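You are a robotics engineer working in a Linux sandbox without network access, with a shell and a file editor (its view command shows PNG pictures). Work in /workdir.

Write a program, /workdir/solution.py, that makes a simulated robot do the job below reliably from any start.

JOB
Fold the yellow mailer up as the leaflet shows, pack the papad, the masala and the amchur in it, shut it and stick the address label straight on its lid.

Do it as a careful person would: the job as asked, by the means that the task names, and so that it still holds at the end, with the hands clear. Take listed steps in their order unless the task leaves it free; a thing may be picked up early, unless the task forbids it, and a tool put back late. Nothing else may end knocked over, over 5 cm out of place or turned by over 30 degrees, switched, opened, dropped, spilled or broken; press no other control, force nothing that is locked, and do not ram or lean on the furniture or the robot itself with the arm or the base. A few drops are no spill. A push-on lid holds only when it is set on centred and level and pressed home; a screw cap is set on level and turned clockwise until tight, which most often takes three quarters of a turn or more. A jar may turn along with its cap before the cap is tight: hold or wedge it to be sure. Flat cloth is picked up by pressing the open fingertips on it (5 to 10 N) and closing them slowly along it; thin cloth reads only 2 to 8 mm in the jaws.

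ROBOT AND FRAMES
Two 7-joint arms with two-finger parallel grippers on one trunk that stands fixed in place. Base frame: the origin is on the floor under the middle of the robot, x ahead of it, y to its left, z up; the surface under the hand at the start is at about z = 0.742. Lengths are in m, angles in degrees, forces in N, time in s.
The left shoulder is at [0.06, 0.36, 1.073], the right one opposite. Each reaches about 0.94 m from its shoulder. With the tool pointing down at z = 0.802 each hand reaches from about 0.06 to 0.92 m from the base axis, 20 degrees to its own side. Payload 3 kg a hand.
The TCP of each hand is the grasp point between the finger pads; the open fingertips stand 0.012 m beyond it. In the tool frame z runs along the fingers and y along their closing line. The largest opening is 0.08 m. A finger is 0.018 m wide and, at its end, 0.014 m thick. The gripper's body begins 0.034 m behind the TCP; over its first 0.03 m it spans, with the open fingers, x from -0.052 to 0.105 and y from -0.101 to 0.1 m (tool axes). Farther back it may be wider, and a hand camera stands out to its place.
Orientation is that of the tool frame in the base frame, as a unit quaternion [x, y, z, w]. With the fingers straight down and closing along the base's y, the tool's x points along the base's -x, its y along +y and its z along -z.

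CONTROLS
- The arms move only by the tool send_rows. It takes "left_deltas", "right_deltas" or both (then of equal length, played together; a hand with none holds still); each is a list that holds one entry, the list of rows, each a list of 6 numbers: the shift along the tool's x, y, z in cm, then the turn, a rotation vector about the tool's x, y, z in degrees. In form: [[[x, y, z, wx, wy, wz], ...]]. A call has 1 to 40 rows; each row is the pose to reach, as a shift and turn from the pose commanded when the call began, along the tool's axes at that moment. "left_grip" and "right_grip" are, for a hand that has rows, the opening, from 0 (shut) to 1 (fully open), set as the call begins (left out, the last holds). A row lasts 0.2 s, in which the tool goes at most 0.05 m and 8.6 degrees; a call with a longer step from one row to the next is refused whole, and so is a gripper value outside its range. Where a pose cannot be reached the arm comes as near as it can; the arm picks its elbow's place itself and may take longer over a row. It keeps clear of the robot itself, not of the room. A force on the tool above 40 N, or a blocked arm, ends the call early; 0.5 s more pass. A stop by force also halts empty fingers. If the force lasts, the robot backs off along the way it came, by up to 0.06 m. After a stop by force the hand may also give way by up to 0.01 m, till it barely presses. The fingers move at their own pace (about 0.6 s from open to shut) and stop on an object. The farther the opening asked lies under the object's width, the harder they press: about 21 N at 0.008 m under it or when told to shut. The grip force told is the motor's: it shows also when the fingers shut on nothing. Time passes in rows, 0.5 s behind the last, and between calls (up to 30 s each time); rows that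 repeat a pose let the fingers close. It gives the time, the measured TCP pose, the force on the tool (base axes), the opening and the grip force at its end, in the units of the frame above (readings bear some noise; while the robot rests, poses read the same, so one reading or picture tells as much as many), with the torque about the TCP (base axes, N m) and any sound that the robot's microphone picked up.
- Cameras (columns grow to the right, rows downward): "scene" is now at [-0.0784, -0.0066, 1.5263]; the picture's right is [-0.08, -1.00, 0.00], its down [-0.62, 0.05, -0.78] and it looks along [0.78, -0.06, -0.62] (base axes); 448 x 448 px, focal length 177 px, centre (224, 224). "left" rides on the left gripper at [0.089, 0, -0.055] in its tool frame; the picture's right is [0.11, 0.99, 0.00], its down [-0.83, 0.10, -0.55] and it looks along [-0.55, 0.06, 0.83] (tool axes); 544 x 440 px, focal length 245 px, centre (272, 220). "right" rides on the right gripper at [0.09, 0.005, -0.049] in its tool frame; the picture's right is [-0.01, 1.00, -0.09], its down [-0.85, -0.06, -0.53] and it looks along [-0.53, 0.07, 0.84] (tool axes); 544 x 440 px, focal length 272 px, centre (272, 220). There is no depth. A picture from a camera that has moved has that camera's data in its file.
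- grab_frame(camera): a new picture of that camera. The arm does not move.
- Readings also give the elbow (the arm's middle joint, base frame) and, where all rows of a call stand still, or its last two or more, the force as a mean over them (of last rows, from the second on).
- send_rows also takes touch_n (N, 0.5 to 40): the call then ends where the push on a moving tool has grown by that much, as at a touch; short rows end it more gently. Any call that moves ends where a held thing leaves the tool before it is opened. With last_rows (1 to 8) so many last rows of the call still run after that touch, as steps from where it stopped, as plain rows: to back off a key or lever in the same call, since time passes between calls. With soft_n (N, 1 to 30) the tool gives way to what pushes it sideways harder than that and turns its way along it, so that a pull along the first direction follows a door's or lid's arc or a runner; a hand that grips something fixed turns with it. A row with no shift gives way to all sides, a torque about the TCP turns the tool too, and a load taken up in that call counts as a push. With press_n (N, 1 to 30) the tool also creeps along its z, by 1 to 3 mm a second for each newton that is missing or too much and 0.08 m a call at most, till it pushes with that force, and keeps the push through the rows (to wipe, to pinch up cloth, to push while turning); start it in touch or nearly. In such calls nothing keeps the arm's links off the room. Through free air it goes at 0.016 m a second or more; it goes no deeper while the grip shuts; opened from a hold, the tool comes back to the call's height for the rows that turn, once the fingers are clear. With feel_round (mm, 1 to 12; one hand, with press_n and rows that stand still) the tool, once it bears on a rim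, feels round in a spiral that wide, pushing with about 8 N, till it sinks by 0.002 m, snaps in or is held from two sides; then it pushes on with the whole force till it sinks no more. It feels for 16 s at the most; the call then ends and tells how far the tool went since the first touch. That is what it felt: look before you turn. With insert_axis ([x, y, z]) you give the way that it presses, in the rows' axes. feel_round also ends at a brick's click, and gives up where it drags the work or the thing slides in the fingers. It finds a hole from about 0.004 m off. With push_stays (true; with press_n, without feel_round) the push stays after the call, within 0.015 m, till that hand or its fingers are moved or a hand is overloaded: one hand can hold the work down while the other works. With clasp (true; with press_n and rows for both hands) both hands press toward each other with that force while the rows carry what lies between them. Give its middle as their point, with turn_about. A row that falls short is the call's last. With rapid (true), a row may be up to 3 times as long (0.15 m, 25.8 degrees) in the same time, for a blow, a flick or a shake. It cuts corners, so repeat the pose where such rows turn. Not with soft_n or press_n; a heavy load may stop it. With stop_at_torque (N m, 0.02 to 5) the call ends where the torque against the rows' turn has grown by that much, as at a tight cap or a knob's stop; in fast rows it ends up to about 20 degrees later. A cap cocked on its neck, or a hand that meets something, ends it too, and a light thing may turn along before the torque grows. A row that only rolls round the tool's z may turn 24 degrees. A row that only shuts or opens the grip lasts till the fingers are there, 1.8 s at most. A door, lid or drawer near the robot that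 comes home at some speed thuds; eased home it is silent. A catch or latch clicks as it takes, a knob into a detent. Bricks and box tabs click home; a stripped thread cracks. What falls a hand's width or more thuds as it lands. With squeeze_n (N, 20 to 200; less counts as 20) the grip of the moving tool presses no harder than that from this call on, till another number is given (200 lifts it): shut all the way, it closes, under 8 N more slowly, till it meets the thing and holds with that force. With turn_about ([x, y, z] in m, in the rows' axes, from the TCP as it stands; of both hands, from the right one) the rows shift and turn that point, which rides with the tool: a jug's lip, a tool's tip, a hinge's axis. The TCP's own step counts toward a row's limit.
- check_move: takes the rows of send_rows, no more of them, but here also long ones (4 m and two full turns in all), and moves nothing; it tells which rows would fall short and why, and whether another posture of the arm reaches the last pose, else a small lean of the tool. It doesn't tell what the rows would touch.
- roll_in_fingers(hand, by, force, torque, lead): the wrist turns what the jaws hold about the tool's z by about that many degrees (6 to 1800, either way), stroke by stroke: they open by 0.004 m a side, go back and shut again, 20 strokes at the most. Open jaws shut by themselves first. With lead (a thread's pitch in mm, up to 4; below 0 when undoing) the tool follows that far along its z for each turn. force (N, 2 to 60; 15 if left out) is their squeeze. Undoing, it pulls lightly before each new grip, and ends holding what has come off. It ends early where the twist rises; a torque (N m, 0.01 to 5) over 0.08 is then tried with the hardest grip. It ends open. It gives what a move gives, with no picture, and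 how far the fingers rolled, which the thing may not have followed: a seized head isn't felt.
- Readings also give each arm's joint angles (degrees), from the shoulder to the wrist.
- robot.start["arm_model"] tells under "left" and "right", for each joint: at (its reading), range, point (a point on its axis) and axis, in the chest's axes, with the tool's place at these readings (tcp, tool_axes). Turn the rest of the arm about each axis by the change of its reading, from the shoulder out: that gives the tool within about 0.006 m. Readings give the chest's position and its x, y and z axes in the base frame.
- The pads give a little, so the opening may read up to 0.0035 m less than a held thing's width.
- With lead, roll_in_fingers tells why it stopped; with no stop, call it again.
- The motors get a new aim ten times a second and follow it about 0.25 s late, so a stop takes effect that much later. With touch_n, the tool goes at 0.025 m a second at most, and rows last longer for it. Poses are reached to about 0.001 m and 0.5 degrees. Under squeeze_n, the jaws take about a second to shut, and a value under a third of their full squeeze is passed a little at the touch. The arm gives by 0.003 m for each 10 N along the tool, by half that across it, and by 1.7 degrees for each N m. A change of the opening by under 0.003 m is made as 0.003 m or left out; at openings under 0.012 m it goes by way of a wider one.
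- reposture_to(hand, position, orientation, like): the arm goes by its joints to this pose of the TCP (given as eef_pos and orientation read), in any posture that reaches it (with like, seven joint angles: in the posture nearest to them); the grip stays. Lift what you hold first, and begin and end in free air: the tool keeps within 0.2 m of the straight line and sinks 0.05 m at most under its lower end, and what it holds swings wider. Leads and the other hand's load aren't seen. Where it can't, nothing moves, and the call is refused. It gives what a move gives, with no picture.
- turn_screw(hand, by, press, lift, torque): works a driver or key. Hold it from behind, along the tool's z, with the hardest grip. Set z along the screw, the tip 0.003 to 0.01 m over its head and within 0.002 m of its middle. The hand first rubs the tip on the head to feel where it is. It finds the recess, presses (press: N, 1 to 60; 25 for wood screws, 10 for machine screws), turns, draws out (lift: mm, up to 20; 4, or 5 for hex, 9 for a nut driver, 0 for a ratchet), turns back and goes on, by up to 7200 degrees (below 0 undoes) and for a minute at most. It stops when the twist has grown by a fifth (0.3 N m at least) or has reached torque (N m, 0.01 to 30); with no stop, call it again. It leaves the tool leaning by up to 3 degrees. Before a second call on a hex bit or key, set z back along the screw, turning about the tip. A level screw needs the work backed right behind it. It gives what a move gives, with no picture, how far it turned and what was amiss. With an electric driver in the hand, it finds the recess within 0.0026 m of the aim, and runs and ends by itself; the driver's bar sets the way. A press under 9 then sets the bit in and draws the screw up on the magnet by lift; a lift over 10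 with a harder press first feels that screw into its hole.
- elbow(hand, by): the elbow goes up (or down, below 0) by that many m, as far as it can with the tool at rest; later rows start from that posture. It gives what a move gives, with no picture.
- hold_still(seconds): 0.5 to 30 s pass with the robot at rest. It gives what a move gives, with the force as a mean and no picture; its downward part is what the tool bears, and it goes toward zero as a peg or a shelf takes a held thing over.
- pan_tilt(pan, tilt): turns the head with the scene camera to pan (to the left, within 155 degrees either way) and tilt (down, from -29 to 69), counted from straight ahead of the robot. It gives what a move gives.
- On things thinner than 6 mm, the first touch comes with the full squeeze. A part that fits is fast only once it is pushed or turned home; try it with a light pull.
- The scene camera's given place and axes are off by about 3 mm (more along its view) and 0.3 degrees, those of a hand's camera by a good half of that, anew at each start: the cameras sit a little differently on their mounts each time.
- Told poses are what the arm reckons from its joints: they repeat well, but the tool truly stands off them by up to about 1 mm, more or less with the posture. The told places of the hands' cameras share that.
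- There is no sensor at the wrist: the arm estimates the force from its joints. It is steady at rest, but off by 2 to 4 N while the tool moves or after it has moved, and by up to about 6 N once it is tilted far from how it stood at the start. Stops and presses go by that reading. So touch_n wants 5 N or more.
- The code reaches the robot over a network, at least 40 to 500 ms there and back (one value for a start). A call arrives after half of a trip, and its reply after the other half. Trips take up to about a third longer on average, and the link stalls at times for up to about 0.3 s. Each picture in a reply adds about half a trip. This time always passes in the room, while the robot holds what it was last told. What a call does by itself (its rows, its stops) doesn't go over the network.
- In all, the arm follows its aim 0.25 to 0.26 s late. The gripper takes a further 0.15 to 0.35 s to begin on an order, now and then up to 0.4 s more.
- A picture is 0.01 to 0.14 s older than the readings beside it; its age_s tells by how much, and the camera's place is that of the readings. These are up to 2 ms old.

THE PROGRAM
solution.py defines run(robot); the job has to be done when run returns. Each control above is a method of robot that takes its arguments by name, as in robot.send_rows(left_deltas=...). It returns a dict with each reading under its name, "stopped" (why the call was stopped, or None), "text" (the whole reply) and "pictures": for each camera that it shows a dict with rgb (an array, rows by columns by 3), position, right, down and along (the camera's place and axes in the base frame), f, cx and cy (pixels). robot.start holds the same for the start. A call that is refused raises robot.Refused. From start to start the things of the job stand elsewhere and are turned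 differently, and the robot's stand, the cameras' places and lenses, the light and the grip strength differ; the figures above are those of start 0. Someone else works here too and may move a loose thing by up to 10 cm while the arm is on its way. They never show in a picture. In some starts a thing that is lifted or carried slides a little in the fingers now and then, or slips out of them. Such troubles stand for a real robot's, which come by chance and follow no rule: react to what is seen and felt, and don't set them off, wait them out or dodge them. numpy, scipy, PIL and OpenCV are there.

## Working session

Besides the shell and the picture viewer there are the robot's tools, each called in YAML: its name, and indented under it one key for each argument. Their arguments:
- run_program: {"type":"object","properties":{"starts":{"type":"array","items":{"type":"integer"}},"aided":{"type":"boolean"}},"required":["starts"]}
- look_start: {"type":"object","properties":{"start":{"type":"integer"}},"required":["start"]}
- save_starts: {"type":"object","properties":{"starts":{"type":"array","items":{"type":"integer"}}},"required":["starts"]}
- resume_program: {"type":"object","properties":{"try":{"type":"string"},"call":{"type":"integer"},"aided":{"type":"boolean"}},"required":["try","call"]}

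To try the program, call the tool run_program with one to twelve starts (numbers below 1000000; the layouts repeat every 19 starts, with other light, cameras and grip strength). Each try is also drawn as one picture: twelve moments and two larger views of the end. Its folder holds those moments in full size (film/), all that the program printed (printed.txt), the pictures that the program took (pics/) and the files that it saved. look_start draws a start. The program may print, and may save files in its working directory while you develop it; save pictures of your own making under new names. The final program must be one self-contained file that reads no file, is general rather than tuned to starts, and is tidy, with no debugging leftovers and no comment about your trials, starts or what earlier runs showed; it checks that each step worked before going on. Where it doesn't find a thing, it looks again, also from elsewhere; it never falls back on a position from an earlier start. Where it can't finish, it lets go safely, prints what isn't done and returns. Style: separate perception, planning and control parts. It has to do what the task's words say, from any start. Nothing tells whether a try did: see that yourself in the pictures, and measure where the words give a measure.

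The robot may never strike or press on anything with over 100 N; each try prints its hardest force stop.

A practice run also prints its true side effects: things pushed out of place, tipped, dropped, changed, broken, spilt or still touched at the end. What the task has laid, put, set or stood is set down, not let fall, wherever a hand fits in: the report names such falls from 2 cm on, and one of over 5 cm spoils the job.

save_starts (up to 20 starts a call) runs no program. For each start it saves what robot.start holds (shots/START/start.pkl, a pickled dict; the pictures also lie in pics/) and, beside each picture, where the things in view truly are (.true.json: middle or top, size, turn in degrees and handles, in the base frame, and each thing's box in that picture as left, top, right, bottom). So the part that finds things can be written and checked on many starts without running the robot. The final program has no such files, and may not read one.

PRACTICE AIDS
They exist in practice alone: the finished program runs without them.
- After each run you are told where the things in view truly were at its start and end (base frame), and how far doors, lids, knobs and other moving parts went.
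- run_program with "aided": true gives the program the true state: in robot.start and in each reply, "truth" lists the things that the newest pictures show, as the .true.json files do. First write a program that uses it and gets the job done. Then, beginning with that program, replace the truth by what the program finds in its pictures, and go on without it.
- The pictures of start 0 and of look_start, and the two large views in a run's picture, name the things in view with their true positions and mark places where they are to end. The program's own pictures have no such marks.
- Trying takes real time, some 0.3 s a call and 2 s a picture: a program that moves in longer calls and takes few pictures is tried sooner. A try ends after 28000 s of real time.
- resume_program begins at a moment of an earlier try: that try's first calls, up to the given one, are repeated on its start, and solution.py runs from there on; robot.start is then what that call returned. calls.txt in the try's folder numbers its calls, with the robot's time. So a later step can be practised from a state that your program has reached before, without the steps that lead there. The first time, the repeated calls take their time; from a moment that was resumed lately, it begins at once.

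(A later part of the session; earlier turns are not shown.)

run_program:
  starts: [0,1,2,3,5,6,7,8,9]
  aided: true

```text
start 0: the program ran to its end; ended at 69 s after 39 calls; force stops 0; side effects: none; picture: runs/062_start0/film.png
truly, at the start (base frame, m): yellow mailer middle [0.52, -0.26, 0.744], turned -100.0 degrees; papad middle [0.598, 0.066, 0.751], turned 90.0 degrees; yellow mailer inside top [0.524, -0.261, 0.745], turned -100.0 degrees; masala middle [0.574, 0.168, 0.752], turned -62.0 degrees; amchur middle [0.802, -0.16, 0.753], turned -111.0 degrees; address label middle [0.692, -0.547, 0.818], turned -119.0 degrees; yellow mailer right back ear middle [0.58, -0.388, 0.744], turned to 0.0 degrees (shut 90.0, open 0.0); yellow mailer right outer wall middle [0.497, -0.384, 0.744], turned to -0.0 degrees (shut 90.0, open 0.0); yellow mailer right wall top middle [0.491, -0.419, 0.744], turned to -0.0 degrees (shut 90.0, open 0.0); yellow mailer right inner wall middle [0.485, -0.452, 0.744], turned to -0.0 degrees (shut 90.0, open 0.0); yellow mailer back wall middle [0.603, -0.276, 0.744], turned to -0.0 degrees (shut 90.0, open 0.0); yellow mailer right lid wing middle [0.665, -0.395, 0.744], turned to 0.0 degrees (shut 90.0, open 0.0); yellow mailer right front ear middle [0.418, -0.358, 0.744], turned to -0.0 degrees (shut 90.0, open 0.0); yellow mailer lid middle [0.683, -0.291, 0.744], turned to -0.0 degrees (shut 90.0, open 0.0); yellow mailer front wall middle [0.438, -0.245, 0.744], turned to -0.0 degrees (shut 90.0, open 0.0); yellow mailer left inner wall middle [0.555, -0.069, 0.744], turned to -0.0 degrees (shut 90.0, open 0.0)
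truly, at the end (base frame, m): yellow mailer middle [0.52, -0.26, 0.744], turned -100.0 degrees; papad middle [0.598, 0.066, 0.751], turned 90.0 degrees; masala middle [0.574, 0.168, 0.752], turned -62.0 degrees; amchur middle [0.802, -0.16, 0.753], turned -111.0 degrees
truly, parts that move: yellow mailer right back ear turns from 90 (shut) to 0 (open) degrees: 0 at the start, 0 to 0 on the way, 0 at the end; yellow mailer right outer wall turns from 90 (shut) to 0 (open) degrees: -0 at the start, -0 to -0 on the way, 0 at the end; yellow mailer right wall top turns from 90 (shut) to 0 (open) degrees: -0 at the start, -0 to -0 on the way, -0 at the end; yellow mailer right inner wall turns from 90 (shut) to 0 (open) degrees: -0 at the start, -0 to -0 on the way, -0 at the end; yellow mailer back wall turns from 90 (shut) to 0 (open) degrees: -0 at the start, -0 to -0 on the way, -0 at the end; yellow mailer right lid wing turns from 90 (shut) to 0 (open) degrees: 0 at the start, 0 to 0 on the way, 0 at the end; yellow mailer right front ear turns from 90 (shut) to 0 (open) degrees: -0 at the start, -0 to -0 on the way, 0 at the end; yellow mailer lid turns from 90 (shut) to 0 (open) degrees: -0 at the start, -0 to -0 on the way, 0 at the end

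start 1: the program ran to its end; ended at 74 s after 39 calls; force stops 0; side effects: none; picture: runs/062_start1/film.png
truly, at the start (base frame, m): yellow mailer middle [0.55, -0.05, 0.743], turned -104.0 degrees; papad middle [0.538, 0.202, 0.75], turned 65.0 degrees; yellow mailer inside top [0.555, -0.051, 0.744], turned -104.0 degrees; masala middle [0.59, 0.313, 0.751], turned -50.0 degrees; amchur middle [0.7, 0.273, 0.751], turned 118.0 degrees; address label middle [0.724, -0.361, 0.817], turned -104.0 degrees; yellow mailer right back ear middle [0.606, -0.176, 0.743], turned to 0.0 degrees (shut 90.0, open 0.0); yellow mailer right wall top middle [0.512, -0.2, 0.743], turned to -0.0 degrees (shut 90.0, open 0.0); yellow mailer right inner wall middle [0.504, -0.233, 0.743], turned to -0.0 degrees (shut 90.0, open 0.0); yellow mailer right lid wing middle [0.692, -0.189, 0.743], turned to 0.0 degrees (shut 90.0, open 0.0); yellow mailer right outer wall middle [0.521, -0.166, 0.743], turned to -0.0 degrees (shut 90.0, open 0.0); yellow mailer back wall middle [0.634, -0.071, 0.743], turned to -0.0 degrees (shut 90.0, open 0.0); label feeder middle [0.768, -0.372, 0.779], turned -104.0 degrees; yellow mailer lid middle [0.716, -0.092, 0.743], turned to -0.0 degrees (shut 90.0, open 0.0); yellow mailer right front ear middle [0.442, -0.135, 0.743], turned to -0.0 degrees (shut 90.0, open 0.0); yellow mailer left inner wall middle [0.597, 0.133, 0.743], turned to -0.0 degrees (shut 90.0, open 0.0)
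truly, at the end (base frame, m): masala middle [0.59, 0.313, 0.751], turned -50.0 degrees; amchur middle [0.7, 0.273, 0.751], turned 118.0 degrees
truly, parts that move: yellow mailer right back ear turns from 90 (shut) to 0 (open) degrees: 0 at the start, 0 to 0 on the way, 0 at the end; yellow mailer right wall top turns from 90 (shut) to 0 (open) degrees: -0 at the start, -0 to -0 on the way, -0 at the end; yellow mailer right inner wall turns from 90 (shut) to 0 (open) degrees: -0 at the start, -0 to -0 on the way, -0 at the end; yellow mailer right lid wing turns from 90 (shut) to 0 (open) degrees: 0 at the start, 0 to 0 on the way, 0 at the end; yellow mailer right outer wall turns from 90 (shut) to 0 (open) degrees: -0 at the start, -0 to -0 on the way, 0 at the end; yellow mailer back wall turns from 90 (shut) to 0 (open) degrees: -0 at the start, -0 to -0 on the way, -0 at the end; yellow mailer lid turns from 90 (shut) to 0 (open) degrees: -0 at the start, -0 to -0 on the way, 0 at the end; yellow mailer right front ear turns from 90 (shut) to 0 (open) degrees: -0 at the start, -0 to -0 on the way, 0 at the end

start 2: the program ran to its end; ended at 80 s after 39 calls; force stops 0; side effects: none; picture: runs/062_start2/film.png
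truly, at the start (base frame, m): yellow mailer middle [0.556, -0.086, 0.736], turned -105.0 degrees; papad middle [0.75, 0.143, 0.743], turned 168.0 degrees; yellow mailer inside top [0.56, -0.087, 0.737], turned -105.0 degrees; masala middle [0.517, 0.314, 0.745], turned 95.0 degrees; amchur middle [0.418, 0.195, 0.744], turned 73.0 degrees; address label middle [0.656, -0.449, 0.81], turned -117.0 degrees; yellow mailer right outer wall middle [0.524, -0.204, 0.736], turned to -0.0 degrees (shut 90.0, open 0.0); yellow mailer left inner wall middle [0.603, 0.089, 0.736], turned to 0.0 degrees (shut 90.0, open 0.0); yellow mailer right wall top middle [0.516, -0.233, 0.736], turned to -0.0 degrees (shut 90.0, open 0.0); yellow mailer right front ear middle [0.453, -0.176, 0.736], turned to -0.0 degrees (shut 90.0, open 0.0); yellow mailer right inner wall middle [0.509, -0.261, 0.736], turned to 0.0 degrees (shut 90.0, open 0.0); yellow mailer right back ear middle [0.6, -0.216, 0.736], turned to 0.0 degrees (shut 90.0, open 0.0); yellow mailer left wall top middle [0.596, 0.061, 0.736], turned to -0.0 degrees (shut 90.0, open 0.0); yellow mailer front wall middle [0.482, -0.066, 0.736], turned to 0.0 degrees (shut 90.0, open 0.0); yellow mailer back wall middle [0.631, -0.106, 0.736], turned to -0.0 degrees (shut 90.0, open 0.0); yellow mailer left front ear middle [0.512, 0.044, 0.736], turned to -0.0 degrees (shut 90.0, open 0.0)
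truly, at the end (base frame, m): yellow mailer middle [0.556, -0.086, 0.736], turned -105.0 degrees; papad middle [0.75, 0.143, 0.743], turned 168.0 degrees; yellow mailer inside top [0.56, -0.087, 0.737], turned -105.0 degrees; masala middle [0.517, 0.314, 0.745], turned 95.0 degrees; amchur middle [0.418, 0.195, 0.744], turned 73.0 degrees
truly, parts that move: yellow mailer right outer wall turns from 90 (shut) to 0 (open) degrees: -0 at the start, -0 to -0 on the way, 0 at the end; yellow mailer left inner wall turns from 90 (shut) to 0 (open) degrees: 0 at the start, 0 to 0 on the way, -0 at the end; yellow mailer right wall top turns from 90 (shut) to 0 (open) degrees: -0 at the start, -0 to -0 on the way, -0 at the end; yellow mailer right front ear turns from 90 (shut) to 0 (open) degrees: -0 at the start, -0 to -0 on the way, 0 at the end; yellow mailer right inner wall turns from 90 (shut) to 0 (open) degrees: 0 at the start, 0 to 0 on the way, -0 at the end; yellow mailer right back ear turns from 90 (shut) to 0 (open) degrees: 0 at the start, 0 to 0 on the way, 0 at the end; yellow mailer left wall top turns from 90 (shut) to 0 (open) degrees: -0 at the start, -0 to -0 on the way, -0 at the end; yellow mailer front wall turns from 90 (shut) to 0 (open) degrees: 0 at the start, 0 to 0 on the way, 0 at the end

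start 3: the program ran to its end; ended at 79 s after 39 calls; force stops 0; side effects: none; picture: runs/062_start3/film.png
truly, at the start (base frame, m): yellow mailer middle [0.543, 0.049, 0.739], turned -89.0 degrees; papad middle [0.458, 0.416, 0.747], turned 4.0 degrees; yellow mailer inside top [0.547, 0.049, 0.74], turned -89.0 degrees; masala middle [0.639, 0.458, 0.747], turned 0.0 degrees; amchur middle [0.612, 0.359, 0.747], turned 178.0 degrees; address label middle [0.703, -0.347, 0.813], turned -51.0 degrees; yellow mailer right inner wall middle [0.546, -0.129, 0.739], turned to -0.0 degrees (shut 90.0, open 0.0); yellow mailer right wall top middle [0.546, -0.098, 0.739], turned to -0.0 degrees (shut 90.0, open 0.0); yellow mailer right outer wall middle [0.545, -0.067, 0.739], turned to -0.0 degrees (shut 90.0, open 0.0); yellow mailer right back ear middle [0.624, -0.058, 0.739], turned to 0.0 degrees (shut 90.0, open 0.0); yellow mailer right front ear middle [0.466, -0.06, 0.739], turned to -0.0 degrees (shut 90.0, open 0.0); yellow mailer right lid wing middle [0.705, -0.046, 0.739], turned to 0.0 degrees (shut 90.0, open 0.0); yellow mailer back wall middle [0.624, 0.05, 0.739], turned to -0.0 degrees (shut 90.0, open 0.0); yellow mailer front wall middle [0.463, 0.048, 0.739], turned to 0.0 degrees (shut 90.0, open 0.0); yellow mailer lid middle [0.703, 0.052, 0.739], turned to -0.0 degrees (shut 90.0, open 0.0); label feeder middle [0.738, -0.319, 0.775], turned -51.0 degrees
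truly, at the end (base frame, m): yellow mailer middle [0.543, 0.049, 0.739], turned -89.0 degrees; papad middle [0.458, 0.416, 0.747], turned 4.0 degrees; masala middle [0.639, 0.458, 0.747], turned 0.0 degrees; amchur middle [0.612, 0.359, 0.747], turned 178.0 degrees
truly, parts that move: yellow mailer right inner wall turns from 90 (shut) to 0 (open) degrees: -0 at the start, -0 to -0 on the way, -0 at the end; yellow mailer right wall top turns from 90 (shut) to 0 (open) degrees: -0 at the start, -0 to -0 on the way, -0 at the end; yellow mailer right outer wall turns from 90 (shut) to 0 (open) degrees: -0 at the start, -0 to -0 on the way, 0 at the end; yellow mailer right back ear turns from 90 (shut) to 0 (open) degrees: 0 at the start, 0 to 0 on the way, 0 at the end; yellow mailer right front ear turns from 90 (shut) to 0 (open) degrees: -0 at the start, -0 to -0 on the way, 0 at the end; yellow mailer right lid wing turns from 90 (shut) to 0 (open) degrees: 0 at the start, 0 to 0 on the way, 0 at the end; yellow mailer back wall turns from 90 (shut) to 0 (open) degrees: -0 at the start, -0 to -0 on the way, -0 at the end; yellow mailer front wall turns from 90 (shut) to 0 (open) degrees: 0 at the start, 0 to 0 on the way, 0 at the end

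start 5: the program ran to its end; ended at 71 s after 39 calls; force stops 0; side effects: none; picture: runs/062_start5/film.png
truly, at the start (base frame, m): yellow mailer middle [0.464, -0.139, 0.745], turned -114.0 degrees; papad middle [0.498, 0.193, 0.752], turned -143.0 degrees; yellow mailer inside top [0.468, -0.141, 0.747], turned -114.0 degrees; masala middle [0.576, 0.148, 0.753], turned -70.0 degrees; amchur middle [0.711, 0.032, 0.754], turned 131.0 degrees; address label middle [0.599, -0.498, 0.819], turned -63.0 degrees; yellow mailer right back ear middle [0.491, -0.28, 0.745], turned to 0.0 degrees (shut 90.0, open 0.0); yellow mailer right lid wing middle [0.571, -0.304, 0.745], turned to 0.0 degrees (shut 90.0, open 0.0); yellow mailer right wall top middle [0.399, -0.284, 0.745], turned to 0.0 degrees (shut 90.0, open 0.0); yellow mailer right inner wall middle [0.387, -0.313, 0.745], turned to 0.0 degrees (shut 90.0, open 0.0); yellow mailer right outer wall middle [0.413, -0.255, 0.745], turned to -0.0 degrees (shut 90.0, open 0.0); label feeder middle [0.64, -0.477, 0.781], turned -63.0 degrees; yellow mailer back wall middle [0.54, -0.173, 0.745], turned to -0.0 degrees (shut 90.0, open 0.0); yellow mailer lid middle [0.615, -0.206, 0.745], turned to -0.0 degrees (shut 90.0, open 0.0); yellow mailer left inner wall middle [0.541, 0.034, 0.745], turned to -0.0 degrees (shut 90.0, open 0.0); yellow mailer right front ear middle [0.341, -0.214, 0.745], turned to -0.0 degrees (shut 90.0, open 0.0)
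truly, at the end (base frame, m): yellow mailer middle [0.464, -0.139, 0.745], turned -114.0 degrees; masala middle [0.576, 0.148, 0.753], turned -70.0 degrees; amchur middle [0.711, 0.032, 0.754], turned 131.0 degrees
truly, parts that move: yellow mailer right back ear turns from 90 (shut) to 0 (open) degrees: 0 at the start, 0 to 0 on the way, 0 at the end; yellow mailer right lid wing turns from 90 (shut) to 0 (open) degrees: 0 at the start, 0 to 0 on the way, 0 at the end; yellow mailer right wall top turns from 90 (shut) to 0 (open) degrees: 0 at the start, 0 to 0 on the way, -0 at the end; yellow mailer right inner wall turns from 90 (shut) to 0 (open) degrees: 0 at the start, 0 to 0 on the way, -0 at the end; yellow mailer right outer wall turns from 90 (shut) to 0 (open) degrees: -0 at the start, -0 to -0 on the way, 0 at the end; yellow mailer back wall turns from 90 (shut) to 0 (open) degrees: -0 at the start, -0 to -0 on the way, -0 at the end; yellow mailer lid turns from 90 (shut) to 0 (open) degrees: -0 at the start, -0 to -0 on the way, 0 at the end; yellow mailer left inner wall turns from 90 (shut) to 0 (open) degrees: -0 at the start, -0 to -0 on the way, -0 at the end

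start 6: the program ran to its end; ended at 84 s after 39 calls; force stops 0; side effects: none; picture: runs/062_start6/film.png
truly, at the start (base frame, m): yellow mailer middle [0.46, 0.011, 0.733], turned -69.0 degrees; papad middle [0.34, 0.372, 0.741], turned -91.0 degrees; yellow mailer inside top [0.464, 0.012, 0.734], turned -69.0 degrees; masala middle [0.564, 0.322, 0.742], turned 120.0 degrees; amchur middle [0.515, 0.475, 0.742], turned -163.0 degrees; address label middle [0.7, -0.266, 0.807], turned -93.0 degrees; yellow mailer right back ear middle [0.575, -0.066, 0.733], turned to 0.0 degrees (shut 90.0, open 0.0); yellow mailer right outer wall middle [0.505, -0.105, 0.733], turned to -0.0 degrees (shut 90.0, open 0.0); yellow mailer back wall middle [0.536, 0.04, 0.733], turned to -0.0 degrees (shut 90.0, open 0.0); yellow mailer right wall top middle [0.517, -0.136, 0.733], turned to -0.0 degrees (shut 90.0, open 0.0); yellow mailer right lid wing middle [0.647, -0.029, 0.733], turned to 0.0 degrees (shut 90.0, open 0.0); yellow mailer lid middle [0.609, 0.069, 0.733], turned to -0.0 degrees (shut 90.0, open 0.0); yellow mailer right inner wall middle [0.529, -0.166, 0.733], turned to -0.0 degrees (shut 90.0, open 0.0); yellow mailer right front ear middle [0.428, -0.124, 0.733], turned to -0.0 degrees (shut 90.0, open 0.0); yellow mailer front wall middle [0.385, -0.018, 0.733], turned to 0.0 degrees (shut 90.0, open 0.0); yellow mailer left lid wing middle [0.571, 0.167, 0.733], turned to 0.0 degrees (shut 90.0, open 0.0)
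truly, at the end (base frame, m): masala middle [0.564, 0.322, 0.742], turned 120.0 degrees; amchur middle [0.515, 0.475, 0.742], turned -163.0 degrees
truly, parts that move: yellow mailer right back ear turns from 90 (shut) to 0 (open) degrees: 0 at the start, 0 to 0 on the way, 0 at the end; yellow mailer right outer wall turns from 90 (shut) to 0 (open) degrees: -0 at the start, -0 to -0 on the way, 0 at the end; yellow mailer back wall turns from 90 (shut) to 0 (open) degrees: -0 at the start, -0 to -0 on the way, -0 at the end; yellow mailer right wall top turns from 90 (shut) to 0 (open) degrees: -0 at the start, -0 to -0 on the way, -0 at the end; yellow mailer right lid wing turns from 90 (shut) to 0 (open) degrees: 0 at the start, 0 to 0 on the way, 0 at the end; yellow mailer lid turns from 90 (shut) to 0 (open) degrees: -0 at the start, -0 to -0 on the way, 0 at the end; yellow mailer right inner wall turns from 90 (shut) to 0 (open) degrees: -0 at the start, -0 to -0 on the way, -0 at the end; yellow mailer right front ear turns from 90 (shut) to 0 (open) degrees: -0 at the start, -0 to -0 on the way, 0 at the end

start 7: the program ran to its end; ended at 76 s after 39 calls; force stops 0; side effects: none; picture: runs/062_start7/film.png
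truly, at the start (base frame, m): yellow mailer middle [0.618, -0.073, 0.737], turned -139.0 degrees; papad middle [0.833, 0.246, 0.745], turned -178.0 degrees; yellow mailer inside top [0.621, -0.077, 0.738], turned -139.0 degrees; masala middle [0.527, 0.329, 0.745], turned -19.0 degrees; amchur middle [0.623, 0.155, 0.745], turned -63.0 degrees; address label middle [0.811, -0.42, 0.811], turned -82.0 degrees; yellow mailer left front ear middle [0.639, 0.059, 0.737], turned to -0.0 degrees (shut 90.0, open 0.0); yellow mailer right inner wall middle [0.482, -0.193, 0.737], turned to 0.0 degrees (shut 90.0, open 0.0); yellow mailer right wall top middle [0.507, -0.171, 0.737], turned to 0.0 degrees (shut 90.0, open 0.0); yellow mailer right back ear middle [0.597, -0.206, 0.737], turned to 0.0 degrees (shut 90.0, open 0.0); yellow mailer right outer wall middle [0.533, -0.148, 0.737], turned to -0.0 degrees (shut 90.0, open 0.0); yellow mailer right lid wing middle [0.662, -0.266, 0.737], turned to -0.0 degrees (shut 90.0, open 0.0); yellow mailer front wall middle [0.56, -0.008, 0.737], turned to -0.0 degrees (shut 90.0, open 0.0); yellow mailer right front ear middle [0.483, -0.077, 0.737], turned to -0.0 degrees (shut 90.0, open 0.0); yellow mailer left inner wall middle [0.754, 0.046, 0.737], turned to 0.0 degrees (shut 90.0, open 0.0); yellow mailer back wall middle [0.676, -0.139, 0.737], turned to 0.0 degrees (shut 90.0, open 0.0)
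truly, at the end (base frame, m): yellow mailer middle [0.619, -0.074, 0.737], turned -139.0 degrees; papad middle [0.833, 0.246, 0.745], turned -178.0 degrees; yellow mailer inside top [0.622, -0.077, 0.738], turned -139.0 degrees; masala middle [0.527, 0.329, 0.745], turned -19.0 degrees; amchur middle [0.623, 0.155, 0.745], turned -63.0 degrees
truly, parts that move: yellow mailer left front ear turns from 90 (shut) to 0 (open) degrees: -0 at the start, -0 to -0 on the way, 0 at the end; yellow mailer right inner wall turns from 90 (shut) to 0 (open) degrees: 0 at the start, 0 to 0 on the way, -0 at the end; yellow mailer right wall top turns from 90 (shut) to 0 (open) degrees: 0 at the start, 0 to 0 on the way, -0 at the end; yellow mailer right back ear turns from 90 (shut) to 0 (open) degrees: 0 at the start, 0 to 0 on the way, 0 at the end; yellow mailer right outer wall turns from 90 (shut) to 0 (open) degrees: -0 at the start, -0 to -0 on the way, 0 at the end; yellow mailer right lid wing turns from 90 (shut) to 0 (open) degrees: -0 at the start, -0 to -0 on the way, 0 at the end; yellow mailer front wall turns from 90 (shut) to 0 (open) degrees: -0 at the start, -0 to -0 on the way, 0 at the end; yellow mailer right front ear turns from 90 (shut) to 0 (open) degrees: -0 at the start, -0 to -0 on the way, 0 at the end

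start 8: the program ran to its end; ended at 79 s after 39 calls; force stops 0; side effects: none; picture: runs/062_start8/film.png
truly, at the start (base frame, m): yellow mailer middle [0.551, 0.026, 0.733], turned -74.0 degrees; papad middle [0.637, 0.237, 0.741], turned -68.0 degrees; yellow mailer inside top [0.555, 0.027, 0.735], turned -74.0 degrees; masala middle [0.648, 0.404, 0.742], turned 126.0 degrees; amchur middle [0.548, 0.358, 0.742], turned -1.0 degrees; address label middle [0.659, -0.322, 0.807], turned -44.0 degrees; yellow mailer right inner wall middle [0.599, -0.138, 0.733], turned to -0.0 degrees (shut 90.0, open 0.0); yellow mailer right wall top middle [0.591, -0.109, 0.733], turned to -0.0 degrees (shut 90.0, open 0.0); yellow mailer right front ear middle [0.503, -0.095, 0.733], turned to -0.0 degrees (shut 90.0, open 0.0); yellow mailer right outer wall middle [0.582, -0.08, 0.733], turned to -0.0 degrees (shut 90.0, open 0.0); yellow mailer left inner wall middle [0.502, 0.19, 0.733], turned to -0.0 degrees (shut 90.0, open 0.0); yellow mailer left wall top middle [0.511, 0.161, 0.733], turned to -0.0 degrees (shut 90.0, open 0.0); yellow mailer right back ear middle [0.657, -0.049, 0.733], turned to 0.0 degrees (shut 90.0, open 0.0); label feeder middle [0.691, -0.289, 0.769], turned -44.0 degrees; yellow mailer left outer wall middle [0.52, 0.131, 0.733], turned to -0.0 degrees (shut 90.0, open 0.0); yellow mailer front wall middle [0.473, 0.003, 0.733], turned to 0.0 degrees (shut 90.0, open 0.0)
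truly, at the end (base frame, m): papad middle [0.637, 0.237, 0.741], turned -68.0 degrees; masala middle [0.648, 0.404, 0.742], turned 126.0 degrees; amchur middle [0.548, 0.358, 0.742], turned -1.0 degrees
truly, parts that move: yellow mailer right inner wall turns from 90 (shut) to 0 (open) degrees: -0 at the start, -0 to -0 on the way, -0 at the end; yellow mailer right wall top turns from 90 (shut) to 0 (open) degrees: -0 at the start, -0 to -0 on the way, -0 at the end; yellow mailer right front ear turns from 90 (shut) to 0 (open) degrees: -0 at the start, -0 to -0 on the way, 0 at the end; yellow mailer right outer wall turns from 90 (shut) to 0 (open) degrees: -0 at the start, -0 to -0 on the way, 0 at the end; yellow mailer left inner wall turns from 90 (shut) to 0 (open) degrees: -0 at the start, -0 to -0 on the way, -0 at the end; yellow mailer left wall top turns from 90 (shut) to 0 (open) degrees: -0 at the start, -0 to -0 on the way, -0 at the end; yellow mailer right back ear turns from 90 (shut) to 0 (open) degrees: 0 at the start, 0 to 0 on the way, 0 at the end; yellow mailer left outer wall turns from 90 (shut) to 0 (open) degrees: -0 at the start, -0 to -0 on the way, 0 at the end

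start 9: the program ran to its end; ended at 82 s after 39 calls; force stops 0; side effects: none; picture: runs/062_start9/film.png
truly, at the start (base frame, m): yellow mailer middle [0.451, -0.283, 0.737], turned -119.0 degrees; papad middle [0.514, 0.102, 0.744], turned 157.0 degrees; yellow mailer inside top [0.455, -0.285, 0.738], turned -119.0 degrees; masala middle [0.525, -0.001, 0.745], turned -111.0 degrees; amchur middle [0.764, -0.08, 0.746], turned 90.0 degrees; address label middle [0.633, -0.643, 0.811], turned -130.0 degrees; yellow mailer right lid wing middle [0.553, -0.446, 0.737], turned to 0.0 degrees (shut 90.0, open 0.0); yellow mailer right back ear middle [0.474, -0.414, 0.737], turned to 0.0 degrees (shut 90.0, open 0.0); yellow mailer lid middle [0.598, -0.363, 0.737], turned to -0.0 degrees (shut 90.0, open 0.0); yellow mailer right wall top middle [0.381, -0.412, 0.737], turned to -0.0 degrees (shut 90.0, open 0.0); yellow mailer right outer wall middle [0.397, -0.383, 0.737], turned to -0.0 degrees (shut 90.0, open 0.0); yellow mailer back wall middle [0.525, -0.323, 0.737], turned to -0.0 degrees (shut 90.0, open 0.0); yellow mailer right inner wall middle [0.365, -0.441, 0.737], turned to -0.0 degrees (shut 90.0, open 0.0); yellow mailer left front ear middle [0.429, -0.152, 0.737], turned to -0.0 degrees (shut 90.0, open 0.0); yellow mailer tuck flap middle [0.667, -0.4, 0.737], turned to -0.0 degrees (shut 90.0, open 0.0); yellow mailer left inner wall middle [0.538, -0.125, 0.737], turned to -0.0 degrees (shut 90.0, open 0.0)
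truly, at the end (base frame, m): papad middle [0.514, 0.102, 0.744], turned 157.0 degrees; masala middle [0.525, -0.001, 0.745], turned -111.0 degrees; amchur middle [0.764, -0.08, 0.746], turned 90.0 degrees
truly, parts that move: yellow mailer right lid wing turns from 90 (shut) to 0 (open) degrees: 0 at the start, 0 to 0 on the way, 0 at the end; yellow mailer right back ear turns from 90 (shut) to 0 (open) degrees: 0 at the start, 0 to 0 on the way, 0 at the end; yellow mailer lid turns from 90 (shut) to 0 (open) degrees: -0 at the start, -0 to -0 on the way, 0 at the end; yellow mailer right wall top turns from 90 (shut) to 0 (open) degrees: -0 at the start, -0 to -0 on the way, -0 at the end; yellow mailer right outer wall turns from 90 (shut) to 0 (open) degrees: -0 at the start, -0 to -0 on the way, 0 at the end; yellow mailer back wall turns from 90 (shut) to 0 (open) degrees: -0 at the start, -0 to -0 on the way, -0 at the end; yellow mailer right inner wall turns from 90 (shut) to 0 (open) degrees: -0 at the start, -0 to -0 on the way, -0 at the end; yellow mailer left front ear turns from 90 (shut) to 0 (open) degrees: -0 at the start, -0 to -0 on the way, 0 at the end
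```

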